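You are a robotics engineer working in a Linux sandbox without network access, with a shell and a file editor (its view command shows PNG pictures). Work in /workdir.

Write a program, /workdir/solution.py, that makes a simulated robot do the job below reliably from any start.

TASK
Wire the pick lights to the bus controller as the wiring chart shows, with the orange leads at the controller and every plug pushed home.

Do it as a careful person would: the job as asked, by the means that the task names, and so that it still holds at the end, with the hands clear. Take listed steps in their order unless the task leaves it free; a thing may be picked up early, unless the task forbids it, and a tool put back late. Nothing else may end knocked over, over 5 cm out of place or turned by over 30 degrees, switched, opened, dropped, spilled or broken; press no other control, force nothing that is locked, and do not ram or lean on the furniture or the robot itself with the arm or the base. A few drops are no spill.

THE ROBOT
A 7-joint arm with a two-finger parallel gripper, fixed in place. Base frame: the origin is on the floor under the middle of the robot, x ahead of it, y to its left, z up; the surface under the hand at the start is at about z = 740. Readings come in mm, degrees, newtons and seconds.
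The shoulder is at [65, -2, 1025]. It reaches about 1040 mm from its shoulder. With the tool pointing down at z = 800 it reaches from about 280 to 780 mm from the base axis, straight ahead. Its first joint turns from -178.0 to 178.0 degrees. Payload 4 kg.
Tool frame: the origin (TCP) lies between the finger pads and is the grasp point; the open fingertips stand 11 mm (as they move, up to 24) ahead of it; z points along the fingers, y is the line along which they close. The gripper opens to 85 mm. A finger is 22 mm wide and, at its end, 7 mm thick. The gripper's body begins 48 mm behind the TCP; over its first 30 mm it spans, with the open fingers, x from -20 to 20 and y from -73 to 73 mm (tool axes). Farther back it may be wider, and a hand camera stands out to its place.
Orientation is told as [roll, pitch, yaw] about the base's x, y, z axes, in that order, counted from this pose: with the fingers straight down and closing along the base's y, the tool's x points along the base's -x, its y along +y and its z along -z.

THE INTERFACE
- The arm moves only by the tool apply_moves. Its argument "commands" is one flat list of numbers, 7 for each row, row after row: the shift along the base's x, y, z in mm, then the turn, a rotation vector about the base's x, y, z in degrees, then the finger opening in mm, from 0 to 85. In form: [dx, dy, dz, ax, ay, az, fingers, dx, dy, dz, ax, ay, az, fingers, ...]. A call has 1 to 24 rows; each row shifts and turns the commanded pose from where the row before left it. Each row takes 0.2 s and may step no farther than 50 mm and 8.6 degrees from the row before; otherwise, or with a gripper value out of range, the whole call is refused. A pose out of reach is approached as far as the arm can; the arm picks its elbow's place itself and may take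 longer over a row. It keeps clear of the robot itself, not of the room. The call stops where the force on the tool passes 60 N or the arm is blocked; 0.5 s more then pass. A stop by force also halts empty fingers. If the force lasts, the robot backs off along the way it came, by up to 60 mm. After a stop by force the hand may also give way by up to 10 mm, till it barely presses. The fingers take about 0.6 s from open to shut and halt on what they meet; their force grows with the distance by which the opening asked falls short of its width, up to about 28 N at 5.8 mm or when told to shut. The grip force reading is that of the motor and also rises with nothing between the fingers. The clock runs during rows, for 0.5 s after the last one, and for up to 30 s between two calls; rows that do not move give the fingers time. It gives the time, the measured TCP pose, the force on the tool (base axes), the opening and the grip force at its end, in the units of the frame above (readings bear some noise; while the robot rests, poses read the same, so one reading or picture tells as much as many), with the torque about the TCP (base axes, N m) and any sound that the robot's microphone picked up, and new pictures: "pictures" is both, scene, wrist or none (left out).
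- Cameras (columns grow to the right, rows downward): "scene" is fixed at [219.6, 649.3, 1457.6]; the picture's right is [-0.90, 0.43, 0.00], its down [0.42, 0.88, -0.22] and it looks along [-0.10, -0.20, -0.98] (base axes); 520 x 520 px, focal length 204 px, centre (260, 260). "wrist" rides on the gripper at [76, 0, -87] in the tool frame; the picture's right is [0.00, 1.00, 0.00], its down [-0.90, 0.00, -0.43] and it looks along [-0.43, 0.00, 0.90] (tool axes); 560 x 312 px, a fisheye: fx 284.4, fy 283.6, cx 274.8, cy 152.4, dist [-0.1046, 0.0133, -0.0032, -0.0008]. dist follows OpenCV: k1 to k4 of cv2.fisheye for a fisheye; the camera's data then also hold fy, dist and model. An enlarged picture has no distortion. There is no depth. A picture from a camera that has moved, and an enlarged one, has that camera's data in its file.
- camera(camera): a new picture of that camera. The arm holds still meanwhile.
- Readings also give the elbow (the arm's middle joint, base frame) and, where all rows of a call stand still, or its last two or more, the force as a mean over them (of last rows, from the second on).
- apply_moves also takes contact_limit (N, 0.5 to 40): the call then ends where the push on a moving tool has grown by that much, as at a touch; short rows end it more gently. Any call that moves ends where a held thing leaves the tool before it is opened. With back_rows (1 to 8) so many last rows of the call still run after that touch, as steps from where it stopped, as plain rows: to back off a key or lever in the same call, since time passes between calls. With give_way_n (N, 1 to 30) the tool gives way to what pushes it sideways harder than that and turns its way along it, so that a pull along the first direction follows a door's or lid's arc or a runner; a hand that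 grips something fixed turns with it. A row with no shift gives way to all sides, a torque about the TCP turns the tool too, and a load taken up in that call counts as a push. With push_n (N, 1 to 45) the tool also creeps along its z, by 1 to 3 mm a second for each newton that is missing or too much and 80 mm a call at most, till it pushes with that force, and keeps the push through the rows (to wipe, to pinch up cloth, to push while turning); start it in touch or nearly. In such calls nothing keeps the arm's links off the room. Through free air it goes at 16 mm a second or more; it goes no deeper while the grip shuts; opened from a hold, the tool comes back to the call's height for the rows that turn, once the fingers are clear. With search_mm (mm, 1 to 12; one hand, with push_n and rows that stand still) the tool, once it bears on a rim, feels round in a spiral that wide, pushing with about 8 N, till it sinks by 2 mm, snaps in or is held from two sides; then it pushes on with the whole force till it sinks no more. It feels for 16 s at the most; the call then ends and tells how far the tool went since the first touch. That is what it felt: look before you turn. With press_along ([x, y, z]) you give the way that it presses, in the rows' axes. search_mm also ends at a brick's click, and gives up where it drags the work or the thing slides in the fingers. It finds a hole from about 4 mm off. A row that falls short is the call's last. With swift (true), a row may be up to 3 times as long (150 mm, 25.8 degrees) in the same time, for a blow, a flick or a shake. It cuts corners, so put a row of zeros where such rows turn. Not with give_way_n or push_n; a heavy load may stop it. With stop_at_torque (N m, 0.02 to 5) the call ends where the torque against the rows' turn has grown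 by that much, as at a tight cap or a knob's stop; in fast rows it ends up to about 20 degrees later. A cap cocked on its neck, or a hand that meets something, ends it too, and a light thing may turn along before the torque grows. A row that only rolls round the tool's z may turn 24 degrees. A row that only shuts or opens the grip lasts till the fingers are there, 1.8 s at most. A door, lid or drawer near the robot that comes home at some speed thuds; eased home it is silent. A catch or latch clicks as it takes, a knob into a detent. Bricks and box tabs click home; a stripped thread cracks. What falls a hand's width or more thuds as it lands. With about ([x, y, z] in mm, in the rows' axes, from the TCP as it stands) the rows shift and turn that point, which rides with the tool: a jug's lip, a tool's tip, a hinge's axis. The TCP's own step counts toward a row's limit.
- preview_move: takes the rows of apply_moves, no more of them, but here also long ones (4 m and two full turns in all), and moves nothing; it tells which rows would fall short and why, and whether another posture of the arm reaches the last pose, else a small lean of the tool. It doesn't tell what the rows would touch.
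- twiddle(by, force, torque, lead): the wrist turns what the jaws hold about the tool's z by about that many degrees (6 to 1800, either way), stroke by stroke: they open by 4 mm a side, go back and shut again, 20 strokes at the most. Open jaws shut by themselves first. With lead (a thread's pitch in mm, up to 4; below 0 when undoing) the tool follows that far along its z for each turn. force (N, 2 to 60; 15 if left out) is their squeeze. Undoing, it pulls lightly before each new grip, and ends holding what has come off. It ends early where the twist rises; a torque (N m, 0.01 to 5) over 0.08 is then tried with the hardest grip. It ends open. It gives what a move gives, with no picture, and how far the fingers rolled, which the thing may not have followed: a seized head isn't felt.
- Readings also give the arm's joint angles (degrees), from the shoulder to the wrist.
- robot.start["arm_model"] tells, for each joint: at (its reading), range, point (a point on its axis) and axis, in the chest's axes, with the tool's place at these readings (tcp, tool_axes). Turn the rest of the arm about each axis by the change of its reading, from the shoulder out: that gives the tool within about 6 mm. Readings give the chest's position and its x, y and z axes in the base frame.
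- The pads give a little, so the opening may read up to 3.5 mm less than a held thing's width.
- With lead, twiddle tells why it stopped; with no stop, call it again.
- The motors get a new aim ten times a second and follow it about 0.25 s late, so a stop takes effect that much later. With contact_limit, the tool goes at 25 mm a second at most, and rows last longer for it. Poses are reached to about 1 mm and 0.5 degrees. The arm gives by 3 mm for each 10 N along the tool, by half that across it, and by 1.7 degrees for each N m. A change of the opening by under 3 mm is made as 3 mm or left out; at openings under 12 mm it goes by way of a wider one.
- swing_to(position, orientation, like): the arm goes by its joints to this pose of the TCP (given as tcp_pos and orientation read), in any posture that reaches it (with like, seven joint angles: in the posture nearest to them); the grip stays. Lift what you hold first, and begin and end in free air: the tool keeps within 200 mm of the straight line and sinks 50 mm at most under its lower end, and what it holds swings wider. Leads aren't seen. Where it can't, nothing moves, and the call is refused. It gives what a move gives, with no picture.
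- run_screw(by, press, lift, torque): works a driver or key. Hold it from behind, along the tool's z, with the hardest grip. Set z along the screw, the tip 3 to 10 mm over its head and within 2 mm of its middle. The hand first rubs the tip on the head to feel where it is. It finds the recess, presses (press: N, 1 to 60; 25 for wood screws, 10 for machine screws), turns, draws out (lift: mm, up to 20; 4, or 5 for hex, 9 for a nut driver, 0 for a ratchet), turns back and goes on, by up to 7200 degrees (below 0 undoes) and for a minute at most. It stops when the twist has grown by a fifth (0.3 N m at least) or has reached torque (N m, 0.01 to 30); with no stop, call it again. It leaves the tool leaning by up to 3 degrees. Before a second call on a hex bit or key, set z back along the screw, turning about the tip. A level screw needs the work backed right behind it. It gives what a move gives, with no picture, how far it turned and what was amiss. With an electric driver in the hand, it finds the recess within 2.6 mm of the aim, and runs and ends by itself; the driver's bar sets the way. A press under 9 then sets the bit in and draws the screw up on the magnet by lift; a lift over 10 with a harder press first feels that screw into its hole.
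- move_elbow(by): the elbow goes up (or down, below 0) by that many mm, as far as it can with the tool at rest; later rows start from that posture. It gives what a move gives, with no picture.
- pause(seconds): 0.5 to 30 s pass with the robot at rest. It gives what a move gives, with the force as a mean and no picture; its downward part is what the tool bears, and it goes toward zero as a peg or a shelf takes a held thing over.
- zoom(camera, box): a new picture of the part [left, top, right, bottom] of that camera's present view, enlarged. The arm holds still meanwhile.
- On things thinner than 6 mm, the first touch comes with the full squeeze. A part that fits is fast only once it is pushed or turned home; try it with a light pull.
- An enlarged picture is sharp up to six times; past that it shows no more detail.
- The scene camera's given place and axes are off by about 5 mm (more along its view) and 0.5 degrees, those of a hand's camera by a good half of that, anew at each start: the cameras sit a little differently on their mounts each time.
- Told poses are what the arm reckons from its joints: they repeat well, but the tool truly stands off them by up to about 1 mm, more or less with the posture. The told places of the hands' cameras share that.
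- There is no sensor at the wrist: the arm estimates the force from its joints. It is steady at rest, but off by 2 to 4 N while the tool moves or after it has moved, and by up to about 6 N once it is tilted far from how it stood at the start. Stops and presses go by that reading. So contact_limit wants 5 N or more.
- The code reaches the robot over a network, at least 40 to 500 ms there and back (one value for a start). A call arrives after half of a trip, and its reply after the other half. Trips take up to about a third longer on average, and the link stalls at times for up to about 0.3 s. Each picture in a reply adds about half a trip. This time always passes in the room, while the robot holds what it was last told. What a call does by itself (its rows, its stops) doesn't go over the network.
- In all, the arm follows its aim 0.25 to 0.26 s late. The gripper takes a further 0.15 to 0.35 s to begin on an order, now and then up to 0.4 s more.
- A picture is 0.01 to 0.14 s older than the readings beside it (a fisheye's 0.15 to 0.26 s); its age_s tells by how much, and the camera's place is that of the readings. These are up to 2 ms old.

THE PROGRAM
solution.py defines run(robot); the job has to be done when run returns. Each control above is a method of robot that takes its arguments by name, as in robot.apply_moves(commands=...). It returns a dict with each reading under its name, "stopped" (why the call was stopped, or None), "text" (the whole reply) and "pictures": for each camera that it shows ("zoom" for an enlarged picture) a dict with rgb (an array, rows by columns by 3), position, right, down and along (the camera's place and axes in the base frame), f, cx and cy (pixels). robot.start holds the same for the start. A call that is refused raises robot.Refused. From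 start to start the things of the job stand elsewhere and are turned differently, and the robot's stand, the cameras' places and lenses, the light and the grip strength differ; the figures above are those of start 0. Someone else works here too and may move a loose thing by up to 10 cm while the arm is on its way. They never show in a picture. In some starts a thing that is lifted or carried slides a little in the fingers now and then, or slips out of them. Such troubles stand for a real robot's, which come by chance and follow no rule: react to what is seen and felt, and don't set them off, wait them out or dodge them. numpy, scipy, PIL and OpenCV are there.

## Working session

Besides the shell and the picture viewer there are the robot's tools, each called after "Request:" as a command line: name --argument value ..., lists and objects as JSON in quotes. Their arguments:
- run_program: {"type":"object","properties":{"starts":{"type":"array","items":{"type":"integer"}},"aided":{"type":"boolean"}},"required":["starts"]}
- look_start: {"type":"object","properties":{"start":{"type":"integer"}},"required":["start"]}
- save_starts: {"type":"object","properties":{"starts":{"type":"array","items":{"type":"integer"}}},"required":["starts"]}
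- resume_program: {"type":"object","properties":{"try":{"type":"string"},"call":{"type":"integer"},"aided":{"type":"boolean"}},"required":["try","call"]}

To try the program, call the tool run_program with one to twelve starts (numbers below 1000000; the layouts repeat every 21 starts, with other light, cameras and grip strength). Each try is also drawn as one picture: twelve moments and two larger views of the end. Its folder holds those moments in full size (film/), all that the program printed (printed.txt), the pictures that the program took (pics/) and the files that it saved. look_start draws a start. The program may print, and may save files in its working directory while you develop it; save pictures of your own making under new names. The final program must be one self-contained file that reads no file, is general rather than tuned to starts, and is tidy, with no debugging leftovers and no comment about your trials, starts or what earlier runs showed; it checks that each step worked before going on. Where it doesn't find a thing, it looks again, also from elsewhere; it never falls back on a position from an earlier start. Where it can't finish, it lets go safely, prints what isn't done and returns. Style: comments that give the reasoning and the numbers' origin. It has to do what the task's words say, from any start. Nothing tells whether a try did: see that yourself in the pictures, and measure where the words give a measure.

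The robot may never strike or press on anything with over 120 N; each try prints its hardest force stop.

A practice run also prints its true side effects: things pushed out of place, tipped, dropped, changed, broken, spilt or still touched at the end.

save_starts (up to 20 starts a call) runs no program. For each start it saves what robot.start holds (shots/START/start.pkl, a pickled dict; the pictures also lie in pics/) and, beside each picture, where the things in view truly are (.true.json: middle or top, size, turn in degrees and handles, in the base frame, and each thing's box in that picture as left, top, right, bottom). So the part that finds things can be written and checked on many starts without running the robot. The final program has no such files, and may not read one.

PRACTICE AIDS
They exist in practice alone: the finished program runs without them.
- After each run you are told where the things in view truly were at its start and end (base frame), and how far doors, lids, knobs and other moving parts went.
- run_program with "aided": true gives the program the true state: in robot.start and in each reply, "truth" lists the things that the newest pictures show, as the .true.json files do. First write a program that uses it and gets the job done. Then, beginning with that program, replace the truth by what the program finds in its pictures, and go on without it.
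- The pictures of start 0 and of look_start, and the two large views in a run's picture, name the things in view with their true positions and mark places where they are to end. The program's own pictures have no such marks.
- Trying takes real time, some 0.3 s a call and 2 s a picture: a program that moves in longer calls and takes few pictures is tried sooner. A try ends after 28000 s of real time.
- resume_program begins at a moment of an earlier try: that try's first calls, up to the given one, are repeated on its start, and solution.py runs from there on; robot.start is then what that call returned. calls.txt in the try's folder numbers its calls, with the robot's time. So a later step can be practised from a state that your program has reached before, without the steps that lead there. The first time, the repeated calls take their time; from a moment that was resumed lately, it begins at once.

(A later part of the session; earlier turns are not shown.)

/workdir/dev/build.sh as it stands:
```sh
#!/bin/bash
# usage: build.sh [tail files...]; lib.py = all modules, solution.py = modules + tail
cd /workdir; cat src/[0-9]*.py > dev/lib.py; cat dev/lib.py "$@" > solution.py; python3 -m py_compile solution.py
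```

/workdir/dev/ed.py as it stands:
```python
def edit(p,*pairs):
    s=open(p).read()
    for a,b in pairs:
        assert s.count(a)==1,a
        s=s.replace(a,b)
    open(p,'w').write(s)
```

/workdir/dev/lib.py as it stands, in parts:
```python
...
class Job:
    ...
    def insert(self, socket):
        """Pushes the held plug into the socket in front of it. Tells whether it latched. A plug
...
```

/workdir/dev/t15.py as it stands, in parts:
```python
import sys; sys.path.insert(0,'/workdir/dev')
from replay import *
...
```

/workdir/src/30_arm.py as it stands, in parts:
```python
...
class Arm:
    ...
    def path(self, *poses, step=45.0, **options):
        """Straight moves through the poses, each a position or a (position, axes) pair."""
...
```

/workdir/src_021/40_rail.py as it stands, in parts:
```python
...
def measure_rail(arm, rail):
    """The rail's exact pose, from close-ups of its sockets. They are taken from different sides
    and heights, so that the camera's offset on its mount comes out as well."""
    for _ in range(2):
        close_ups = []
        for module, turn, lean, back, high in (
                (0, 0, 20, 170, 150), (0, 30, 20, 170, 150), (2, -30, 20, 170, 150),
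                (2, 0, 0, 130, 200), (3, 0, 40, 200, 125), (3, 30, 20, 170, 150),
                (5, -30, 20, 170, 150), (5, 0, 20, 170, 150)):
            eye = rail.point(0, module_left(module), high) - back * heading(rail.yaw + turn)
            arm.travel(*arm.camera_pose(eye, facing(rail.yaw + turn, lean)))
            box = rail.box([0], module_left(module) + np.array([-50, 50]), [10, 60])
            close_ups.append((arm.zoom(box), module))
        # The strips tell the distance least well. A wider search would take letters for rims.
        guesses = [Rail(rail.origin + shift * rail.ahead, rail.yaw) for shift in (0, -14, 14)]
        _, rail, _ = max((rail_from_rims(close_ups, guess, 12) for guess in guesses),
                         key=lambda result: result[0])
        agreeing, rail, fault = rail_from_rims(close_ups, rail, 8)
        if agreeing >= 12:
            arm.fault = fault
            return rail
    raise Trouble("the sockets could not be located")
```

```bash
cd /workdir && cat > /tmp/e2.py <<'EOF'
import sys; sys.path.insert(0,'/workdir/dev')
from ed import edit
edit('/workdir/src/40_rail.py',
('''                (0, 0, 20, 170, 150), (0, 30, 20, 170, 150), (2, -30, 20, 170, 150),
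                (2, 0, 0, 130, 200), (3, 0, 40, 200, 125), (3, 30, 20, 170, 150),
''','''                (0, 0, 40, 200, 125), (0, 0, 20, 170, 150), (0, 30, 20, 170, 150),
                (2, -30, 20, 170, 150), (2, 0, 0, 130, 200), (3, 30, 20, 170, 150),
'''),
('''    and heights, so that the camera's offset on its mount comes out as well."""''',
'''    and heights, so that the camera's offset on its mount comes out as well. The lowest is taken
    at the left end, where the wrist stays well bent."""'''))
EOF
python3 /tmp/e2.py; cat src/20_view.py src/60_plug.py src/70_survey.py
```

```text
# ---------------------------------------------------------------- pictures

class View:
    """A picture with its camera's geometry. fault is the camera's offset on its mount
    (shift in mm, turn in degrees, both in the camera's axes)."""

    def __init__(self, picture, fault=np.zeros(6), gain=None):
        self.picture = picture
        told = np.array([picture["right"], picture["down"], picture["along"]], float).T
        u, _, vt = np.linalg.svd(told)
        told = u @ vt
        self.axes = told @ turned(fault[3:])
        self.origin = np.asarray(picture["position"], float) + told @ fault[:3]
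        self.focal = np.array([picture["f"], picture.get("fy", picture["f"])], float)
        self.centre = np.array([picture["cx"], picture["cy"]], float)
        self.dist = picture["dist"] if picture.get("model") == "fisheye" else None
        self.gain = gain
        self._rgb, self._tints = None, {}

    def _bend(self, angle):
        k, a2 = self.dist, angle * angle
        return angle * (1 + a2 * (k[0] + a2 * (k[1] + a2 * (k[2] + a2 * k[3]))))

    def pixels(self, points):
        c = (np.asarray(points, float) - self.origin) @ self.axes
        if self.dist is None:
            scale = 1 / np.maximum(c[..., 2], 1e-3)
        else:
            r = np.maximum(np.hypot(c[..., 0], c[..., 1]), 1e-9)
            scale = self._bend(np.minimum(np.arctan2(r, c[..., 2]), 1.4)) / r
        return self.centre + self.focal * c[..., :2] * scale[..., None]

    def rays(self, pixels):
        xy = (np.asarray(pixels, float) - self.centre) / self.focal
        depth = np.ones(xy.shape[:-1])
        if self.dist is not None:
            r = np.maximum(np.hypot(xy[..., 0], xy[..., 1]), 1e-9)
            grid = np.linspace(0, 1.4, 300)
            angle = np.interp(r, self._bend(grid), grid)
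            xy, depth = xy * (np.sin(angle) / r)[..., None], np.cos(angle)
        d = np.concatenate([xy, depth[..., None]], -1) @ self.axes.T
        return d / np.linalg.norm(d, axis=-1, keepdims=True)

    def on_plane(self, pixels, point, normal=UP):
        d = self.rays(pixels)
        return self.origin + d * (((point - self.origin) @ normal) / (d @ normal))[..., None]

    def sample(self, image, points, border=0.0):
        """The image's values at a two-dimensional array of points in space."""
        uv = self.pixels(points).astype(np.float32)
        return cv2.remap(image, uv[..., 0], uv[..., 1], cv2.INTER_LINEAR, borderValue=border)

    def shows(self, points, margin=0.0):
        uv, size = self.pixels(points), self.picture["rgb"].shape[1::-1]
        return np.all((uv >= margin) & (uv <= np.array(size) - 1 - margin), axis=-1)

    @property
    def rgb(self):
        """Colours from 0 to 1, with the camera's colour cast taken out."""
        if self._rgb is None:
            raw = np.asarray(self.picture["rgb"], np.float32) / 255
            self._rgb = raw / (colour_cast(raw) if self.gain is None else self.gain)
        return self._rgb

    def tint(self, colour):
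        """How strongly each pixel has this colour, from 0 to 1, whether lit or shaded.
        "black" stands for the plugs' boots."""
        if colour not in self._tints:
            smooth = cv2.GaussianBlur(self.rgb, (0, 0), 0.6)
            hue, saturation, value = cv2.split(cv2.cvtColor(smooth, cv2.COLOR_RGB2HSV))
            strength = saturation * value / (value + 0.06)      # dark pixels' hue is noise
            if colour == "black":
                tint = np.clip((0.5 - value) / 0.3, 0, 1) * np.clip((0.42 - strength) / 0.2, 0, 1)
            else:
                low, high = HUES[colour]
                tint = ((hue - low) % 360 < high - low) * np.clip((strength - 0.1) / 0.36, 0, 1)
            self._tints[colour] = tint.astype(np.float32)
        return self._tints[colour]


def colour_cast(raw):
    """The tint of the bright, nearly grey pixels: mostly the grey bench."""
    px = raw[::3, ::3].reshape(-1, 3)
    top = px.max(1)
    grey = px[(top > 0.35) & (top < 0.98) & (top - px.min(1) < 0.28 * top)]
    if len(grey) < 200:
        return np.ones(3, np.float32)
    return np.median(grey / grey.mean(1, keepdims=True), 0).astype(np.float32)


def plane_grid(origin, across, down, xs, ys):
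    return origin + np.asarray(xs)[None, :, None] * across + np.asarray(ys)[:, None, None] * down


# ---------------------------------------------------------------- a plug and its pose

# A plug in its own axes (x to the tip, y across, z up; origin in the middle of the body), in mm.
BODY = np.array([16.0, 9.4, 7.9])    # half sizes
ROUNDING = 1.6                       # of the body's edges
TIP = np.array([27.5, 5.8, 4.2])     # its end, half width and half height
BOOT = ((-16.0, 5.7), (-28.0, 3.5))  # the black cone behind the body: place and radius
SIGNS = np.array(list(itertools.product((-1, 1), repeat=3)), float)
CIRCLE = np.array([[0, np.cos(a), np.sin(a)] for a in np.arange(16) * np.pi / 8])
BALL = np.array([unit(np.array(d, float)) for d in itertools.product((-1, 0, 1), repeat=3) if any(d)])
SHAPES = {
    "body": (SIGNS[:, None] * (BODY - ROUNDING) + ROUNDING * BALL).reshape(-1, 3),
    "boot": np.concatenate([[x, 0, 0] + r * CIRCLE for x, r in BOOT]),
    "tip": np.array([[TIP[0] if s[0] > 0 else BODY[0], *(s[1:] * TIP[1:])] for s in SIGNS]),
}


class Plug:
    def __init__(self, colour, centre, axes):
        self.colour, self.centre, self.axes = colour, np.array(centre, float), axes

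    @classmethod
    def lying(cls, colour, centre, yaw):
        return cls(colour, centre, turned(yaw * UP))

    @property
    def yaw(self):
        return bearing(self.axes[:, 0])

    def points(self, local):
        return self.centre + np.asarray(local, float) @ self.axes.T

    def moved(self, change):
        """Shifted (mm) and turned (degrees) in its own axes."""
        return Plug(self.colour, self.points(change[:3]), self.axes @ turned(change[3:]))

    def outline(self, view, part):
        """The corners of a part's outline in a picture: in the plug's axes, and as pixels."""
        uv = view.pixels(self.points(SHAPES[part])).astype(np.float32)
        order = cv2.convexHull(uv, returnPoints=False).ravel()
        return SHAPES[part][order], uv[order]


def inside(polygon, pixels, margin):
    """Which pixels lie in a convex outline, or within margin of it."""
    edge = np.roll(polygon, -1, 0) - polygon
    normal = np.c_[edge[:, 1], -edge[:, 0]] / np.maximum(np.hypot(*edge.T), 1e-6)[:, None]
    return (np.einsum("pek,ek->pe", pixels[:, None] - polygon, normal) < margin).all(1)


def edge_matches(view, plug, reach):
    """Looks for the body's and the boot's outlines within reach mm of where this pose puts
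    them. Gives outline points in the plug's axes, their outward normals in the picture (scaled
    to mm), the pixels found, and how many points were looked for."""
    scale = view.focal[0] / ((plug.centre - view.origin) @ view.axes[:, 2])
    outlines = {part: plug.outline(view, part) for part in SHAPES}
    eye = (view.origin - plug.centre) @ plug.axes[:, 0]
    hidden_by = {"body": ["boot"] * int(eye < -BODY[0]) + ["tip"] * int(eye > BODY[0]),
                 "boot": ["body"] * int(eye >= -BODY[0])}
    found, sought = [], 0
    for part, colour in (("body", plug.colour), ("boot", "black")):
        local, uv = outlines[part]
        local, uv = np.r_[local, local[:1]], np.r_[uv, uv[:1]]
        run = np.r_[0, np.cumsum(np.hypot(*np.diff(uv, axis=0).T))]
        at = np.arange(0.5 * scale, run[-1], scale)
        k = np.searchsorted(run, at) - 1
        points = local[k] + (local[k + 1] - local[k]) * ((at - run[k]) / np.diff(run)[k])[:, None]
        along = (uv[k + 1] - uv[k]) / np.diff(run)[k, None]
        normal, pixels = np.c_[along[:, 1], -along[:, 0]], view.pixels(plug.points(points))
        keep = view.shows(plug.points(points), 2)
        for other in hidden_by[part]:
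            keep &= ~inside(outlines[other][1], pixels, 0.7 * scale)
        if not keep.any():
            continue
        points, normal, pixels = points[keep], normal[keep], pixels[keep]
        step = max(0.08, 0.3 / scale)
        window = int(max(0.7, 1.5 / scale) / step)
        offsets = np.arange(-int(reach / step) - window, int(reach / step) + window + 1) * step
        probe = (pixels[:, None] + scale * offsets[:, None] * normal[:, None]).astype(np.float32)
        profile = cv2.remap(view.tint(colour), probe[..., 0], probe[..., 1], cv2.INTER_LINEAR,
                            borderMode=cv2.BORDER_REPLICATE)
        kernel = np.r_[np.ones(window), 0, -np.ones(window)] / window
        drop = ndimage.correlate1d(profile, kernel, axis=1)[:, window:-window]
        offsets = offsets[window:-window]
        best = (drop * (1 - 0.3 * (offsets / reach) ** 2)).argmax(1)
        clear = drop[np.arange(len(best)), best] > 0.3
        seen = pixels + scale * offsets[best, None] * normal
        found.append(np.c_[points, normal / scale, seen][clear])
        sought += len(points)
    table = np.concatenate(found) if found else np.zeros((0, 7))
    return table[:, :3], table[:, 3:5], table[:, 5:], sought


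def fit_plug(view, guess, doubt, reaches=(5.0, 3.0, 1.5, 0.8)):
    """The pose whose outlines fit the picture best, and the share of them that was found.
    doubt says how far off the guess may be, in each of its own three shifts and turns."""
    def misses(change):
        return ((view.pixels(guess.moved(change).points(points)) - seen) * normals).sum(1)

    change, doubt = np.zeros(6), np.asarray(doubt, float)
    for reach in reaches:
        points, normals, seen, sought = edge_matches(view, guess.moved(change), reach)
        for _ in range(4):
            miss = misses(change)
            slope = np.array([misses(change + d) - miss for d in 0.01 * np.eye(6)]).T / 0.01
            # Neighbouring points err together, so each counts for little: as if 0.8 mm off.
            weight = 1 / (1 + (miss / (0.3 * reach)) ** 2) / 0.8 ** 2
            matrix = slope.T @ (slope * weight[:, None]) + np.diag(doubt ** -2)
            change -= np.linalg.solve(matrix, slope.T @ (weight * miss) + change / doubt ** 2)
    found = (np.abs(misses(change)) < 0.5 * reaches[-1]).sum()
    return guess.moved(change), found / max(sought, 1)


def best_fit(view, guesses, *settings):
    """Like fit_plug, from one guess after another till one fits well. A later guess has to fit
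    clearly better than an earlier one."""
    best = None
    for guess in guesses:
        fitted = fit_plug(view, guess, *settings)
        if best is None or fitted[1] > best[1] + 0.05:
            best = fitted
        if best[1] > 0.8:
            break
    return best


def locate(view, guess, eye):
    """A plug's pose in a close picture, and the share of its outlines that was found. The guess
    has it on the bench as seen from eye, but it may lie on other leads."""
    sight = (eye - guess.centre) / (eye - guess.centre)[2]
    return best_fit(view, (Plug(guess.colour, guess.centre + raised * sight, guess.axes)
                           for raised in (0, 7, 14, 22, 30)), (5, 5, 2, 6, 8, 10))


# ---------------------------------------------------------------- the leads on the bench

CABLE_LENGTH = 355.0     # from boot to boot
CABLE_RADIUS = 2.25
TRACE_STEP = 6.0         # cables are followed in steps of this length
UNSEEN_INK = 0.6         # a cable may go on outside the pictures, though less likely
COILED_GAP = 66.0        # an untouched lead lies in a U, its plugs side by side so far apart


def seated_plug(rail, socket, colour):
    return Plug.lying(colour, rail.socket(socket) - BODY[0] * rail.ahead, rail.yaw)


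def fit_seated(view, rail, colours):
    """The plugs that a picture shows in these sockets, as socket: (share of its outlines, how
    far it stands out). The camera's pose puts all of them off alike, by up to 2 mm, so among
    three or more the second deepest is taken to be home; among fewer, 1 mm is allowed for it."""
    fits = {}
    for socket, colour in colours.items():
        home = seated_plug(rail, socket, colour)
        plug, share = best_fit(view, (home.moved(np.r_[-out, np.zeros(5)]) for out in (1, 8)),
                               (5, 1.5, 0.3, 0.5, 1, 4), (5.0, 3.0, 2.0))
        ahead, aside, _ = (plug.centre - home.centre) @ home.axes
        if share > 0.5 and ahead < 4 and abs(aside) < 4:
            fits[socket] = share, -ahead
    zero = sorted(gap for _, gap in fits.values())[1] if len(fits) > 2 else 1.0
    return {socket: (share, gap - zero) for socket, (share, gap) in fits.items()}


class TopView:
    """A picture from above, drawn onto the level of the lying plugs at 1 pixel to the mm.
    The modules and the plugs that are in them are blanked out."""

    SIZE = 720

    def __init__(self, view, rail, seated):
        self.view, self.rail = view, rail
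        self.axes = np.array([-rail.left, -rail.ahead])
        self.middle = view.on_plane(np.array(view.rgb.shape[1::-1]) / 2, rail.point(0, 0, BODY[2]))
        self.corner = self.middle - self.SIZE / 2 * self.axes.sum(0)
        grid = plane_grid(self.corner, *self.axes, np.arange(self.SIZE), np.arange(self.SIZE))
        uv = view.pixels(grid).astype(np.float32)
        self.seen = cv2.remap(np.ones(view.rgb.shape[:2], np.float32), uv, None, cv2.INTER_NEAREST)
        self.tints = {colour: cv2.remap(view.tint(colour), uv, None, cv2.INTER_LINEAR)
                      for colour in (*LEAD_COLOURS, "black")}
        for tint in self.tints.values():
            self.paint(tint, rail.box([0, 150], [-297, 297], [0, 100]), 0)
            for socket, colour in seated.items():
                self.paint(tint, seated_plug(rail, socket, colour).points(SIGNS * (BODY + 1.5)), 0)

    def cells(self, points):
        """Where points in space appear in this drawing, as (column, row)."""
        eye = self.view.origin
        rays = np.asarray(points) - eye
        return (eye + rays * (self.corner[2] - eye[2]) / rays[..., 2:] - self.corner) @ self.axes.T

    def point(self, cell):
        return self.corner + np.asarray(cell) @ self.axes

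    def paint(self, image, corners, value):
        cv2.fillConvexPoly(image, cv2.convexHull(np.int32(np.rint(self.cells(corners)))), value)

    def cable_ink(self, colour):
        """How likely a cable of this colour is in each cell of the one level."""
        ink = np.minimum(cv2.GaussianBlur(self.tints[colour], (0, 0), 1.2) / 0.8, 1)
        return np.where(self.seen > 0, ink, UNSEEN_INK)[None]


def lookup(image, cells):
    """The image's values at (column, row) or (column, row, level) places; 0 outside it."""
    index = np.moveaxis(np.rint(cells).astype(int), -1, 0)[::-1]
    within = np.all([(i >= 0) & (i < size) for i, size in zip(index, image.shape)], 0)
    return image[tuple(index * within)] * within


def find_plugs(top, colour):
    """The loose plugs of a colour, as (plug, sureness). A plug is a thick patch of the colour,
    with a black boot at one end and a bare tip at the other; cables may hide parts of it."""
    tint = np.minimum(2.5 * top.tints[colour], 1)           # glare leaves flat tops pale
    ink = np.minimum(2.5 * sum(top.tints[c] for c in LEAD_COLOURS), 1)
    ink = cv2.morphologyEx(ink, cv2.MORPH_CLOSE, np.ones((3, 3)))   # the two colours blend to grey
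    boot = np.maximum(np.minimum(1.5 * top.tints["black"], 1), 0.3 * ink)
    depth = cv2.distanceTransform(np.uint8(ink > 0.5), cv2.DIST_L2, 3)
    near = cv2.blur(tint, (15, 15))
    seeds = 2.0 * np.argwhere(((depth >= 5) & (near > 0.35))[::2, ::2])[:, ::-1]
    if not len(seeds):
        return []
    yaws = np.arange(0, 360, 10.0)
    frames = np.array([[top.axes @ heading(yaw), top.axes @ heading(yaw + 90)] for yaw in yaws])

    def cover(image, xs, ys):
        local = np.array(list(itertools.product(xs, ys)), float)
        return lookup(image, seeds[:, None, None] + local @ frames).mean(-1)

    body = cover(0.25 * tint + 0.75 * ink, range(-14, 15, 4), (-7, -3, 3, 7))
    score = (3 * body - 2) * (0.5 + 0.4 * cover(boot, (-20, -22, -24, -26), (-2, 0, 2))
                              + 0.1 * cover(tint, (-32, -36, -40), (0,))
                              - 0.2 * cover(tint, (22, 26), (-4, 0, 4))
                              - 0.1 * cover(tint, (-22, -26), (-9, 9)))
    score[cover(tint, range(-12, 13, 6), (-6, 0, 6)) < 0.55] = 0
    found = []
    while score.max() > 0.3:
        seed, turn = np.unravel_index(score.argmax(), score.shape)
        guess = Plug.lying(colour, top.point(seeds[seed]), yaws[turn])
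        plug, share = fit_plug(top.view, guess, (5, 5, 0.5, 3, 3, 12), (4.0, 2.5, 1.5))
        found.append((plug, score.max() * share))
        local = (top.point(seeds) - guess.centre) @ guess.axes
        score[(np.abs(local[:, 0]) < 24) & (np.abs(local[:, 1]) < 15)] = 0
    return distinct(found)


def distinct(found):
    """The sightings by falling sureness, without those that lie where a surer one does."""
    kept = []
    for plug, sureness in sorted(found, key=lambda item: -item[1]):
        offsets = [np.abs((plug.centre - other.centre) @ other.axes) for other, _ in kept]
        if sureness > 0.2 and not any(d[0] < 26 and d[1] < 14 for d in offsets):
            kept.append((plug, sureness))
    return kept


def cable_exit(drawing, plug):
    """The cell (column, row, level) where the cable leaves the boot, and its direction there."""
    start, further = drawing.cells(plug.points([[BOOT[1][0], 0, 0], [BOOT[1][0] - 10, 0, 0]]))
    return np.r_[start, 0][:3], np.arctan2(*(further - start)[1::-1])


def follow_cable(drawing, plug, limit):
    """Follows the colour from a plug's boot by a beam search that prefers gentle bends, and so
    goes straight on at crossings. After each step it yields the length so far and the likely
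    paths (in cells) with their last directions and their costs, the best first."""
    ink = drawing.cable_ink(plug.colour)
    turns, climbs = np.array(list(itertools.product(
        np.radians(np.arange(-30, 31, 5)), (0, -0.5, 0.5, -1, 1) if len(ink) > 1 else (0,)))).T
    start, way = cable_exit(drawing, plug)
    paths, way, cost = start[None, None], np.array([way]), np.zeros(1)
    for length in np.arange(TRACE_STEP, limit, TRACE_STEP):
        cost = (cost[:, None] + 3 * turns ** 2 + 0.3 * climbs ** 2).ravel()
        way = (way[:, None] + turns).ravel()
        stride = np.c_[TRACE_STEP * np.cos(way), TRACE_STEP * np.sin(way), np.tile(climbs, len(paths))]
        at = np.repeat(paths[:, -1], len(turns), 0) + stride
        cost += 2 - lookup(ink, at) - lookup(ink, at - stride / 2)
        order = np.argsort(cost)[:230 * len(turns)]
        keys = np.rint(np.c_[at[order] / 2.5, way[order] % (2 * np.pi) / 0.2]) @ [1e7, 1e4, 1e2, 1]
        keep = order[np.sort(np.unique(keys, return_index=True)[1])[:350 + 10 * len(turns)]]
        paths = np.concatenate([paths[keep // len(turns)], at[keep, None]], 1)
        way, cost = way[keep], cost[keep]
        yield length, paths, way, cost


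def trace(drawing, plug, ends):
    """For each of these other plugs: how badly a cable of the known length fits between the
    two, and its likeliest way."""
    goals, outward = map(np.array, zip(*(cable_exit(drawing, end) for end in ends)))
    best = [(np.inf, None)] * len(ends)
    for length, paths, way, cost in follow_cable(drawing, plug, CABLE_LENGTH + 50):
        if length > CABLE_LENGTH - 90:
            gap = np.linalg.norm(paths[:, -1:] - goals, axis=-1)
            total = (cost[:, None] + (gap / 5) ** 2 + 4 * (1 + np.cos(way[:, None] - outward))
                     + ((length - CABLE_LENGTH) / 20) ** 2)
            for end, path in enumerate(total.argmin(0)):
                if total[path, end] < best[end][0]:
                    best[end] = total[path, end], paths[path]
    return best


def trace_costs(top, ends):
    """For each two of these plugs, how badly a cable fits between them in this picture."""
    shown = np.array([lookup(top.seen, cable_exit(top, end)[0][:2]) > 0 for end in ends])
    costs = np.full((len(ends), len(ends)), np.inf)
    for first in np.flatnonzero(shown) if shown.sum() > 1 else ():
        costs[first] = [cost for cost, _ in trace(top, ends[first], ends)]
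    costs[:, ~shown] = np.inf
    return np.minimum(costs, costs.T)


def pairings(items):
    """All ways to split the items into twos."""
    if not items:
        yield []
    for k in range(1, len(items)):
        for rest in pairings(items[1:k] + items[k + 1:]):
            yield [(items[0], items[k])] + rest


def rank_pairings(tops, ends, count, earlier):
    """The ways in which count plugs, of which these were found, may share cables: as (cost,
    pairs of indices), the likeliest first. Beside the traced cable it counts if two plugs still
    lie in their U, or where an earlier pair lay."""
    costs, found = np.zeros((count, count)), len(ends)
    costs[:found, found:] = 15.0
    costs[:found, :found] = np.minimum(np.min([trace_costs(top, ends) for top in tops], 0), 30.0)
    for (i, a), (j, b) in itertools.combinations(enumerate(ends), 2):
        along, across, _ = (b.centre - a.centre) @ a.axes
        odd = np.array([along / 10, (abs(across) - COILED_GAP) / 6, wrap(a.yaw - b.yaw) / 12])
        moved = min((np.linalg.norm([a.centre - p.centre, b.centre - q.centre])
                     for pair in earlier for p, q in (pair, pair[::-1])), default=np.inf)
        costs[i, j] -= 10 * np.exp(-odd @ odd / 2) + 10 * np.exp(-moved / 25)
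    return sorted((sum(costs[pair] for pair in way), way) for way in pairings(list(range(count))))


def strays(view, plug, rear, front, side):
    """How many square mm of other leads show round a plug, in a patch of its own level."""
    grid = plane_grid(plug.centre, heading(plug.yaw), heading(plug.yaw + 90),
                      np.arange(rear, front + 1.0), np.arange(-side, side + 1.0))
    ink = np.max([view.sample(view.tint(colour), grid) for colour in LEAD_COLOURS], 0) > 0.45
    margin = 2 * view.focal[0] / np.linalg.norm(plug.centre - view.origin)
    return int((~inside(plug.outline(view, "body")[1], view.pixels(grid[ink]), margin)).sum())


def is_covered(view, plug):
    """Whether a cable runs where it would end up between the fingers. It would wrap round a
    finger there, and could pull its own plug out when the hand leaves."""
    return strays(view, plug, -23, 19, 17) > 10
```

```bash
cd /workdir && dev/build.sh dev/spy.py && cat dev/lg dev/ev
```

```text
#!/bin/bash
# lg run [from] [count]: the log without move lines
grep -v -e '^   #' -e ^measure_hold -e '^press True' runs/$1/dev.txt | cut -c1-${W:-200} | tail -n +${2:-1} | head -${3:-60}
#!/bin/bash
# ev run pattern [count]: matching log lines with the last zoom's call number
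awk -v pat="$2" '/^   #[0-9]+ zoom/{z=$1} $0~pat{print z, substr($0,1,'${W:-150}')}' runs/$1/dev.txt | head -${3:-40}
```

Request:
run_program --starts '[25,39,40,42,43,44,45,46,47,48,49,50]'

```text
start 25: the program ran to its end; ended at 569 s after 360 calls; force stops 0; side effects: none; picture: runs/026_start25/film.png
truly, at the start (base frame, mm): orange lead middle [180.0, 616.0, 745.0]; orange plug middle [232.0, 724.0, 748.0], turned -48.0 degrees; orange plug middle [276.0, 675.0, 748.0], turned -48.0 degrees; teal lead middle [215.0, 355.0, 744.0]; teal plug middle [299.0, 437.0, 748.0], turned -62.0 degrees; teal plug middle [330.0, 379.0, 748.0], turned -62.0 degrees; teal lead middle [534.0, 82.0, 744.0]; teal plug middle [605.0, 176.0, 748.0], turned -51.0 degrees; teal plug middle [643.0, 124.0, 748.0], turned -55.0 degrees; teal lead middle [540.0, 197.0, 744.0]; teal plug middle [572.0, 310.0, 748.0], turned -32.0 degrees; teal plug middle [628.0, 275.0, 748.0], turned -32.0 degrees; teal lead middle [401.0, 357.0, 744.0]; teal plug middle [439.0, 468.0, 748.0], turned -35.0 degrees; teal plug middle [492.0, 430.0, 748.0], turned -35.0 degrees; orange lead middle [190.0, 511.0, 744.0]
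truly, at the end (base frame, mm): orange lead middle [302.0, 526.0, 762.0]; orange plug middle [315.0, 660.0, 776.0], turned -45.0 degrees; orange plug middle [419.0, 556.0, 776.0], turned -45.0 degrees; teal lead middle [408.0, 437.0, 764.0]; teal plug middle [386.0, 589.0, 776.0], turned -44.0 degrees; teal plug middle [560.0, 415.0, 776.0], turned -46.0 degrees; teal lead middle [572.0, 247.0, 760.0]; teal plug middle [631.0, 344.0, 776.0], turned -45.0 degrees; teal plug middle [669.0, 306.0, 776.0], turned -45.0 degrees; teal lead middle [550.0, 296.0, 763.0]; teal plug middle [528.0, 447.0, 776.0], turned -44.0 degrees; teal plug middle [701.0, 274.0, 776.0], turned -46.0 degrees; teal lead middle [469.0, 357.0, 759.0]; teal plug middle [489.0, 486.0, 776.0], turned -45.0 degrees; teal plug middle [598.0, 377.0, 776.0], turned -45.0 degrees; orange lead middle [327.0, 498.0, 759.0]
All six leads are in as the chart shows, and every plug is home.
{'round': 3, 'shift': 3}

start 39: the program ran to its end; ended at 619 s after 398 calls; force stops 0; side effects: none; picture: runs/026_start39/film.png
truly, at the start (base frame, mm): orange lead middle [127.0, 673.0, 744.0]; orange plug middle [200.0, 764.0, 748.0], turned -55.0 degrees; orange plug middle [238.0, 710.0, 748.0], turned -55.0 degrees; teal lead middle [286.0, 379.0, 744.0]; teal plug middle [319.0, 491.0, 748.0], turned -33.0 degrees; teal plug middle [374.0, 455.0, 748.0], turned -33.0 degrees; teal lead middle [538.0, 187.0, 744.0]; teal plug middle [620.0, 270.0, 748.0], turned -61.0 degrees; teal plug middle [652.0, 212.0, 748.0], turned -61.0 degrees; teal lead middle [445.0, 295.0, 745.0]; teal plug middle [546.0, 347.0, 748.0], turned -80.0 degrees; teal plug middle [563.0, 292.0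, 748.0], turned -77.0 degrees; teal lead middle [406.0, 346.0, 745.0]; teal plug middle [446.0, 455.0, 748.0], turned -39.0 degrees; teal plug middle [503.0, 416.0, 748.0], turned -38.0 degrees; orange lead middle [238.0, 535.0, 744.0]
truly, at the end (base frame, mm): orange lead middle [256.0, 567.0, 760.0]; orange plug middle [280.0, 695.0, 776.0], turned -45.0 degrees; orange plug middle [383.0, 592.0, 776.0], turned -45.0 degrees; teal lead middle [433.0, 392.0, 758.0]; teal plug middle [454.0, 521.0, 776.0], turned -44.0 degrees; teal plug middle [563.0, 412.0, 776.0], turned -46.0 degrees; teal lead middle [514.0, 332.0, 763.0]; teal plug middle [492.0, 483.0, 776.0], turned -45.0 degrees; teal plug middle [666.0, 309.0, 776.0], turned -45.0 degrees; teal lead middle [528.0, 293.0, 759.0]; teal plug middle [596.0, 379.0, 776.0], turned -45.0 degrees; teal plug middle [634.0, 341.0, 776.0], turned -46.0 degrees; teal lead middle [373.0, 474.0, 765.0]; teal plug middle [351.0, 624.0, 776.0], turned -44.0 degrees; teal plug middle [525.0, 450.0, 776.0], turned -45.0 degrees; orange lead middle [292.0, 533.0, 759.0]
All six leads are in as the chart shows, and every plug is home.
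{'round': 4, 'shift': 4}

start 40: the program ran to its end; ended at 591 s after 427 calls; force stops 0; side effects: none; picture: runs/026_start40/film.png
truly, at the start (base frame, mm): orange lead middle [30.0, 740.0, 744.0]; orange plug middle [111.0, 824.0, 748.0], turned -60.0 degrees; orange plug middle [144.0, 767.0, 748.0], turned -60.0 degrees; teal lead middle [208.0, 393.0, 744.0]; teal plug middle [280.0, 482.0, 748.0], turned -55.0 degrees; teal plug middle [317.0, 435.0, 748.0], turned -52.0 degrees; teal lead middle [445.0, 41.0, 743.0]; teal plug middle [458.0, 157.0, 748.0], turned -23.0 degrees; teal plug middle [519.0, 132.0, 748.0], turned -23.0 degrees; teal lead middle [470.0, 229.0, 744.0]; teal plug middle [532.0, 321.0, 748.0], turned -43.0 degrees; teal plug middle [580.0, 277.0, 748.0], turned -43.0 degrees; teal lead middle [333.0, 385.0, 744.0]; teal plug middle [422.0, 462.0, 748.0], turned -67.0 degrees; teal plug middle [448.0, 401.0, 748.0], turned -67.0 degrees; orange lead middle [251.0, 446.0, 747.0]
truly, at the end (base frame, mm): orange lead middle [220.0, 533.0, 760.0]; orange plug middle [242.0, 662.0, 776.0], turned -45.0 degrees; orange plug middle [350.0, 553.0, 775.0], turned -46.0 degrees; teal lead middle [301.0, 472.0, 766.0]; teal plug middle [280.0, 624.0, 776.0], turned -45.0 degrees; teal plug middle [454.0, 450.0, 776.0], turned -45.0 degrees; teal lead middle [466.0, 283.0, 761.0]; teal plug middle [525.0, 379.0, 776.0], turned -45.0 degrees; teal plug middle [563.0, 341.0, 776.0], turned -45.0 degrees; teal lead middle [442.0, 334.0, 763.0]; teal plug middle [422.0, 482.0, 776.0], turned -44.0 degrees; teal plug middle [595.0, 309.0, 776.0], turned -46.0 degrees; teal lead middle [363.0, 391.0, 759.0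]; teal plug middle [383.0, 521.0, 776.0], turned -45.0 degrees; teal plug middle [492.0, 412.0, 776.0], turned -45.0 degrees; orange lead middle [186.0, 568.0, 759.0]
Not finished: yellow IN may not be home.
{'missing': 1, 'nosnap': 1, 'push4': 4, 'round': 1, 'shift': 1}

start 42: the program ran to its end; ended at 592 s after 369 calls; force stops 0; side effects: none; picture: runs/026_start42/film.png
truly, at the start (base frame, mm): orange lead middle [22.0, 713.0, 744.0]; orange plug middle [128.0, 762.0, 748.0], turned -82.0 degrees; orange plug middle [138.0, 697.0, 748.0], turned -82.0 degrees; teal lead middle [198.0, 507.0, 744.0]; teal plug middle [281.0, 592.0, 748.0], turned -63.0 degrees; teal plug middle [311.0, 533.0, 748.0], turned -63.0 degrees; teal lead middle [425.0, 142.0, 744.0]; teal plug middle [488.0, 241.0, 748.0], turned -49.0 degrees; teal plug middle [531.0, 191.0, 748.0], turned -49.0 degrees; teal lead middle [354.0, 234.0, 744.0]; teal plug middle [414.0, 334.0, 748.0], turned -47.0 degrees; teal plug middle [459.0, 286.0, 748.0], turned -47.0 degrees; teal lead middle [213.0, 328.0, 744.0]; teal plug middle [298.0, 408.0, 748.0], turned -63.0 degrees; teal plug middle [328.0, 349.0, 748.0], turned -63.0 degrees; orange lead middle [79.0, 513.0, 744.0]
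truly, at the end (base frame, mm): orange lead middle [150.0, 603.0, 761.0]; orange plug middle [174.0, 730.0, 776.0], turned -45.0 degrees; orange plug middle [277.0, 627.0, 776.0], turned -45.0 degrees; teal lead middle [268.0, 508.0, 759.0]; teal plug middle [245.0, 659.0, 776.0], turned -44.0 degrees; teal plug middle [418.0, 486.0, 776.0], turned -46.0 degrees; teal lead middle [430.0, 318.0, 760.0]; teal plug middle [489.0, 415.0, 776.0], turned -45.0 degrees; teal plug middle [528.0, 377.0, 776.0], turned -45.0 degrees; teal lead middle [408.0, 367.0, 763.0]; teal plug middle [386.0, 518.0, 776.0], turned -45.0 degrees; teal plug middle [560.0, 344.0, 776.0], turned -46.0 degrees; teal lead middle [327.0, 427.0, 759.0]; teal plug middle [348.0, 556.0, 776.0], turned -45.0 degrees; teal plug middle [457.0, 447.0, 776.0], turned -45.0 degrees; orange lead middle [186.0, 569.0, 759.0]
All six leads are in as the chart shows, and every plug is home.
{'round': 2, 'shift': 2}

start 43: the program ran to its end; ended at 649 s after 391 calls; force stops 0; side effects: none; picture: runs/026_start43/film.png
truly, at the start (base frame, mm): orange lead middle [62.0, 631.0, 744.0]; orange plug middle [131.0, 726.0, 748.0], turned -53.0 degrees; orange plug middle [171.0, 673.0, 748.0], turned -53.0 degrees; teal lead middle [219.0, 397.0, 744.0]; teal plug middle [293.0, 487.0, 748.0], turned -56.0 degrees; teal plug middle [330.0, 433.0, 748.0], turned -56.0 degrees; teal lead middle [610.0, 106.0, 744.0]; teal plug middle [611.0, 223.0, 748.0], turned -17.0 degrees; teal plug middle [674.0, 203.0, 748.0], turned -17.0 degrees; teal lead middle [460.0, 304.0, 744.0]; teal plug middle [554.0, 375.0, 748.0], turned -71.0 degrees; teal plug middle [576.0, 313.0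, 748.0], turned -71.0 degrees; teal lead middle [294.0, 287.0, 744.0]; teal plug middle [362.0, 382.0, 748.0], turned -52.0 degrees; teal plug middle [402.0, 330.0, 748.0], turned -52.0 degrees; orange lead middle [260.0, 515.0, 744.0]
truly, at the end (base frame, mm): orange lead middle [256.0, 568.0, 760.0]; orange plug middle [280.0, 695.0, 776.0], turned -45.0 degrees; orange plug middle [383.0, 592.0, 776.0], turned -45.0 degrees; teal lead middle [372.0, 472.0, 766.0]; teal plug middle [351.0, 624.0, 776.0], turned -45.0 degrees; teal plug middle [525.0, 450.0, 776.0], turned -45.0 degrees; teal lead middle [537.0, 282.0, 760.0]; teal plug middle [596.0, 379.0, 776.0], turned -45.0 degrees; teal plug middle [634.0, 341.0, 776.0], turned -45.0 degrees; teal lead middle [515.0, 332.0, 759.0]; teal plug middle [492.0, 483.0, 776.0], turned -45.0 degrees; teal plug middle [666.0, 309.0, 776.0], turned -46.0 degrees; teal lead middle [431.0, 394.0, 759.0]; teal plug middle [454.0, 521.0, 776.0], turned -45.0 degrees; teal plug middle [562.0, 412.0, 776.0], turned -46.0 degrees; orange lead middle [288.0, 539.0, 759.0]
All six leads are in as the chart shows, and every plug is home.
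{'round': 3, 'shift': 3}

start 44: the program ran to its end; ended at 550 s after 367 calls; force stops 0; side effects: none; picture: runs/026_start44/film.png
truly, at the start (base frame, mm): orange lead middle [180.0, 675.0, 744.0]; orange plug middle [255.0, 765.0, 748.0], turned -56.0 degrees; orange plug middle [292.0, 710.0, 748.0], turned -56.0 degrees; teal lead middle [218.0, 369.0, 744.0]; teal plug middle [313.0, 436.0, 748.0], turned -71.0 degrees; teal plug middle [335.0, 374.0, 748.0], turned -71.0 degrees; teal lead middle [513.0, 79.0, 744.0]; teal plug middle [611.0, 143.0, 748.0], turned -73.0 degrees; teal plug middle [630.0, 80.0, 748.0], turned -73.0 degrees; teal lead middle [544.0, 243.0, 744.0]; teal plug middle [610.0, 339.0, 748.0], turned -51.0 degrees; teal plug middle [651.0, 288.0, 748.0], turned -51.0 degrees; teal lead middle [381.0, 337.0, 744.0]; teal plug middle [417.0, 448.0, 748.0], turned -34.0 degrees; teal plug middle [471.0, 411.0, 748.0], turned -34.0 degrees; orange lead middle [223.0, 575.0, 744.0]
truly, at the end (base frame, mm): orange lead middle [331.0, 495.0, 759.0]; orange plug middle [348.0, 627.0, 776.0], turned -45.0 degrees; orange plug middle [457.0, 518.0, 776.0], turned -46.0 degrees; teal lead middle [466.0, 361.0, 759.0]; teal plug middle [489.0, 486.0, 776.0], turned -45.0 degrees; teal plug middle [598.0, 376.0, 776.0], turned -45.0 degrees; teal lead middle [572.0, 247.0, 760.0]; teal plug middle [631.0, 344.0, 776.0], turned -45.0 degrees; teal plug middle [669.0, 306.0, 776.0], turned -45.0 degrees; teal lead middle [550.0, 297.0, 760.0]; teal plug middle [528.0, 447.0, 776.0], turned -44.0 degrees; teal plug middle [702.0, 273.0, 776.0], turned -46.0 degrees; teal lead middle [409.0, 438.0, 760.0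]; teal plug middle [386.0, 589.0, 776.0], turned -44.0 degrees; teal plug middle [560.0, 415.0, 776.0], turned -46.0 degrees; orange lead middle [292.0, 532.0, 759.0]
All six leads are in as the chart shows, and every plug is home.
{'round': 2, 'shift': 2}

start 45: the program ran to its end; ended at 499 s after 342 calls; force stops 0; side effects: none; picture: runs/026_start45/film.png
truly, at the start (base frame, mm): orange lead middle [121.0, 465.0, 744.0]; orange plug middle [121.0, 582.0, 748.0], turned -16.0 degrees; orange plug middle [184.0, 563.0, 748.0], turned -16.0 degrees; teal lead middle [224.0, 309.0, 744.0]; teal plug middle [297.0, 400.0, 748.0], turned -55.0 degrees; teal plug middle [335.0, 346.0, 748.0], turned -55.0 degrees; teal lead middle [507.0, -31.0, 743.0]; teal plug middle [509.0, 86.0, 748.0], turned -17.0 degrees; teal plug middle [572.0, 67.0, 748.0], turned -17.0 degrees; teal lead middle [489.0, 222.0, 744.0]; teal plug middle [573.0, 306.0, 748.0], turned -65.0 degrees; teal plug middle [601.0, 246.0, 748.0], turned -65.0 degrees; teal lead middle [340.0, 264.0, 744.0]; teal plug middle [441.0, 323.0, 748.0], turned -76.0 degrees; teal plug middle [457.0, 259.0, 748.0], turned -76.0 degrees; orange lead middle [270.0, 443.0, 744.0]
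truly, at the end (base frame, mm): orange lead middle [292.0, 461.0, 762.0]; orange plug middle [313.0, 592.0, 776.0], turned -45.0 degrees; orange plug middle [421.0, 483.0, 776.0], turned -45.0 degrees; teal lead middle [372.0, 402.0, 765.0]; teal plug middle [351.0, 553.0, 776.0], turned -44.0 degrees; teal plug middle [525.0, 380.0, 776.0], turned -46.0 degrees; teal lead middle [513.0, 262.0, 766.0]; teal plug middle [493.0, 412.0, 776.0], turned -44.0 degrees; teal plug middle [666.0, 238.0, 776.0], turned -45.0 degrees; teal lead middle [542.0, 207.0, 759.0]; teal plug middle [596.0, 309.0, 776.0], turned -45.0 degrees; teal plug middle [634.0, 270.0, 776.0], turned -45.0 degrees; teal lead middle [433.0, 321.0, 759.0]; teal plug middle [454.0, 450.0, 776.0], turned -45.0 degrees; teal plug middle [563.0, 341.0, 776.0], turned -45.0 degrees; orange lead middle [250.0, 505.0, 759.0]
All six leads are in as the chart shows, and every plug is home.
{'round': 1, 'shift': 1}

start 46: the program ran to its end; ended at 524 s after 354 calls; force stops 0; side effects: none; picture: runs/026_start46/film.png
truly, at the start (base frame, mm): orange lead middle [180.0, 616.0, 745.0]; orange plug middle [232.0, 724.0, 748.0], turned -48.0 degrees; orange plug middle [276.0, 675.0, 748.0], turned -48.0 degrees; teal lead middle [215.0, 355.0, 744.0]; teal plug middle [299.0, 437.0, 748.0], turned -62.0 degrees; teal plug middle [330.0, 379.0, 748.0], turned -62.0 degrees; teal lead middle [534.0, 82.0, 744.0]; teal plug middle [605.0, 176.0, 748.0], turned -51.0 degrees; teal plug middle [643.0, 124.0, 748.0], turned -55.0 degrees; teal lead middle [540.0, 197.0, 744.0]; teal plug middle [572.0, 310.0, 748.0], turned -32.0 degrees; teal plug middle [628.0, 275.0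, 748.0], turned -32.0 degrees; teal lead middle [401.0, 357.0, 744.0]; teal plug middle [439.0, 468.0, 748.0], turned -35.0 degrees; teal plug middle [492.0, 430.0, 748.0], turned -35.0 degrees; orange lead middle [190.0, 511.0, 744.0]
truly, at the end (base frame, mm): orange lead middle [297.0, 532.0, 764.0]; orange plug middle [315.0, 660.0, 776.0], turned -45.0 degrees; orange plug middle [418.0, 556.0, 776.0], turned -45.0 degrees; teal lead middle [469.0, 356.0, 760.0]; teal plug middle [489.0, 486.0, 776.0], turned -45.0 degrees; teal plug middle [598.0, 377.0, 776.0], turned -45.0 degrees; teal lead middle [572.0, 247.0, 759.0]; teal plug middle [631.0, 344.0, 776.0], turned -45.0 degrees; teal plug middle [669.0, 306.0, 776.0], turned -45.0 degrees; teal lead middle [550.0, 297.0, 760.0]; teal plug middle [528.0, 447.0, 776.0], turned -45.0 degrees; teal plug middle [702.0, 273.0, 776.0], turned -45.0 degrees; teal lead middle [410.0, 439.0, 757.0]; teal plug middle [386.0, 589.0, 776.0], turned -45.0 degrees; teal plug middle [560.0, 415.0, 776.0], turned -45.0 degrees; orange lead middle [343.0, 494.0, 758.0]
All six leads are in as the chart shows, and every plug is home.
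{'round': 2, 'shift': 1, 'the plug slipped out of the ': 1}

start 47: the program ran to its end; ended at 618 s after 404 calls; force stops 0; side effects: none; picture: runs/026_start47/film.png
truly, at the start (base frame, mm): orange lead middle [106.0, 747.0, 744.0]; orange plug middle [210.0, 801.0, 748.0], turned -79.0 degrees; orange plug middle [223.0, 736.0, 748.0], turned -79.0 degrees; teal lead middle [346.0, 349.0, 744.0]; teal plug middle [395.0, 456.0, 748.0], turned -41.0 degrees; teal plug middle [445.0, 412.0, 748.0], turned -41.0 degrees; teal lead middle [503.0, 27.0, 742.0]; teal plug middle [570.0, 123.0, 748.0], turned -51.0 degrees; teal plug middle [611.0, 72.0, 748.0], turned -51.0 degrees; teal lead middle [518.0, 208.0, 744.0]; teal plug middle [555.0, 319.0, 748.0], turned -35.0 degrees; teal plug middle [609.0, 281.0, 748.0], turned -35.0 degrees; teal lead middle [418.0, 285.0, 744.0]; teal plug middle [474.0, 388.0, 748.0], turned -45.0 degrees; teal plug middle [521.0, 341.0, 748.0], turned -45.0 degrees; orange lead middle [234.0, 530.0, 744.0]
truly, at the end (base frame, mm): orange lead middle [292.0, 532.0, 761.0]; orange plug middle [315.0, 660.0, 776.0], turned -45.0 degrees; orange plug middle [419.0, 556.0, 776.0], turned -45.0 degrees; teal lead middle [408.0, 438.0, 761.0]; teal plug middle [386.0, 589.0, 776.0], turned -44.0 degrees; teal plug middle [560.0, 415.0, 776.0], turned -46.0 degrees; teal lead middle [572.0, 247.0, 761.0]; teal plug middle [631.0, 344.0, 776.0], turned -45.0 degrees; teal plug middle [669.0, 306.0, 776.0], turned -45.0 degrees; teal lead middle [471.0, 355.0, 760.0]; teal plug middle [489.0, 486.0, 776.0], turned -45.0 degrees; teal plug middle [598.0, 377.0, 776.0], turned -45.0 degrees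; teal lead middle [549.0, 296.0, 762.0]; teal plug middle [528.0, 447.0, 776.0], turned -44.0 degrees; teal plug middle [701.0, 274.0, 776.0], turned -46.0 degrees; orange lead middle [327.0, 498.0, 759.0]
All six leads are in as the chart shows, and every plug is home.
{'round': 4, 'shift': 3}

start 48: the program ran to its end; ended at 672 s after 446 calls; force stops 0; side effects: none; picture: runs/026_start48/film.png
truly, at the start (base frame, mm): orange lead middle [183.0, 664.0, 744.0]; orange plug middle [256.0, 756.0, 748.0], turned -55.0 degrees; orange plug middle [294.0, 702.0, 748.0], turned -55.0 degrees; teal lead middle [316.0, 456.0, 744.0]; teal plug middle [412.0, 521.0, 748.0], turned -70.0 degrees; teal plug middle [434.0, 459.0, 748.0], turned -74.0 degrees; teal lead middle [713.0, 92.0, 744.0]; teal plug middle [689.0, 206.0, 748.0], turned -5.0 degrees; teal plug middle [755.0, 200.0, 748.0], turned -5.0 degrees; teal lead middle [490.0, 225.0, 744.0]; teal plug middle [582.0, 301.0, 748.0], turned -73.0 degrees; teal plug middle [602.0, 238.0, 748.0], turned -73.0 degrees; teal lead middle [394.0, 240.0, 744.0]; teal plug middle [454.0, 340.0, 748.0], turned -48.0 degrees; teal plug middle [498.0, 291.0, 748.0], turned -48.0 degrees; orange lead middle [183.0, 557.0, 744.0]
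truly, at the end (base frame, mm): orange lead middle [291.0, 532.0, 760.0]; orange plug middle [315.0, 660.0, 776.0], turned -45.0 degrees; orange plug middle [418.0, 556.0, 776.0], turned -45.0 degrees; teal lead middle [408.0, 438.0, 758.0]; teal plug middle [386.0, 589.0, 776.0], turned -44.0 degrees; teal plug middle [560.0, 415.0, 775.0], turned -46.0 degrees; teal lead middle [572.0, 247.0, 760.0]; teal plug middle [631.0, 344.0, 776.0], turned -45.0 degrees; teal plug middle [669.0, 306.0, 776.0], turned -45.0 degrees; teal lead middle [551.0, 295.0, 763.0]; teal plug middle [528.0, 447.0, 776.0], turned -45.0 degrees; teal plug middle [701.0, 274.0, 776.0], turned -46.0 degrees; teal lead middle [469.0, 356.0, 759.0]; teal plug middle [489.0, 486.0, 776.0], turned -45.0 degrees; teal plug middle [599.0, 376.0, 776.0], turned -44.0 degrees; orange lead middle [328.0, 497.0, 759.0]
All six leads are in as the chart shows, and every plug is home.
{'round': 7, 'shift': 5, 'the fingers shut to 0.0 mm, ': 1}

start 49: the program ran to its end; ended at 568 s after 378 calls; force stops 0; side effects: none; picture: runs/026_start49/film.png
truly, at the start (base frame, mm): orange lead middle [158.0, 628.0, 744.0]; orange plug middle [233.0, 718.0, 748.0], turned -56.0 degrees; orange plug middle [270.0, 663.0, 748.0], turned -56.0 degrees; teal lead middle [330.0, 356.0, 744.0]; teal plug middle [386.0, 459.0, 748.0], turned -46.0 degrees; teal plug middle [433.0, 411.0, 748.0], turned -46.0 degrees; teal lead middle [552.0, 20.0, 744.0]; teal plug middle [573.0, 135.0, 748.0], turned -27.0 degrees; teal plug middle [632.0, 106.0, 748.0], turned -27.0 degrees; teal lead middle [368.0, 208.0, 744.0]; teal plug middle [431.0, 307.0, 748.0], turned -49.0 degrees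; teal plug middle [474.0, 257.0, 748.0], turned -49.0 degrees; teal lead middle [417.0, 329.0, 749.0]; teal plug middle [506.0, 404.0, 748.0], turned -68.0 degrees; teal plug middle [531.0, 343.0, 748.0], turned -68.0 degrees; orange lead middle [218.0, 474.0, 744.0]
truly, at the end (base frame, mm): orange lead middle [292.0, 531.0, 761.0]; orange plug middle [315.0, 660.0, 776.0], turned -45.0 degrees; orange plug middle [419.0, 556.0, 776.0], turned -45.0 degrees; teal lead middle [407.0, 438.0, 765.0]; teal plug middle [386.0, 589.0, 776.0], turned -44.0 degrees; teal plug middle [560.0, 415.0, 776.0], turned -46.0 degrees; teal lead middle [573.0, 246.0, 760.0]; teal plug middle [631.0, 344.0, 776.0], turned -45.0 degrees; teal plug middle [669.0, 306.0, 776.0], turned -45.0 degrees; teal lead middle [470.0, 355.0, 763.0]; teal plug middle [489.0, 486.0, 776.0], turned -45.0 degrees; teal plug middle [598.0, 377.0, 776.0], turned -45.0 degrees; teal lead middle [550.0, 297.0, 759.0]; teal plug middle [528.0, 448.0, 776.0], turned -45.0 degrees; teal plug middle [702.0, 273.0, 776.0], turned -46.0 degrees; orange lead middle [327.0, 498.0, 759.0]
All six leads are in as the chart shows, and every plug is home.
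{'round': 3, 'shift': 3}

start 50: the program ran to its end; ended at 564 s after 350 calls; force stops 0; side effects: none; picture: runs/026_start50/film.png
truly, at the start (base frame, mm): orange lead middle [97.0, 758.0, 744.0]; orange plug middle [182.0, 838.0, 748.0], turned -63.0 degrees; orange plug middle [212.0, 779.0, 748.0], turned -63.0 degrees; teal lead middle [315.0, 430.0, 744.0]; teal plug middle [371.0, 532.0, 748.0], turned -46.0 degrees; teal plug middle [418.0, 485.0, 748.0], turned -46.0 degrees; teal lead middle [556.0, 78.0, 744.0]; teal plug middle [563.0, 194.0, 748.0], turned -20.0 degrees; teal plug middle [625.0, 172.0, 748.0], turned -20.0 degrees; teal lead middle [523.0, 206.0, 744.0]; teal plug middle [544.0, 316.0, 748.0], turned -21.0 degrees; teal plug middle [606.0, 292.0, 748.0], turned -21.0 degrees; teal lead middle [417.0, 297.0, 744.0]; teal plug middle [463.0, 404.0, 748.0], turned -40.0 degrees; teal plug middle [514.0, 362.0, 748.0], turned -40.0 degrees; orange lead middle [229.0, 502.0, 744.0]
truly, at the end (base frame, mm): orange lead middle [255.0, 568.0, 761.0]; orange plug middle [280.0, 695.0, 776.0], turned -45.0 degrees; orange plug middle [383.0, 592.0, 776.0], turned -46.0 degrees; teal lead middle [375.0, 473.0, 759.0]; teal plug middle [350.0, 624.0, 775.0], turned -45.0 degrees; teal plug middle [524.0, 450.0, 776.0], turned -46.0 degrees; teal lead middle [536.0, 283.0, 760.0]; teal plug middle [595.0, 380.0, 776.0], turned -45.0 degrees; teal plug middle [634.0, 341.0, 776.0], turned -45.0 degrees; teal lead middle [512.0, 335.0, 764.0]; teal plug middle [492.0, 483.0, 776.0], turned -45.0 degrees; teal plug middle [666.0, 309.0, 776.0], turned -45.0 degrees; teal lead middle [433.0, 392.0, 758.0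]; teal plug middle [454.0, 521.0, 776.0], turned -45.0 degrees; teal plug middle [563.0, 412.0, 776.0], turned -45.0 degrees; orange lead middle [291.0, 533.0, 759.0]
All six leads are in as the chart shows, and every plug is home.
{'round': 1, 'shift': 1, 'push2': 1}
```

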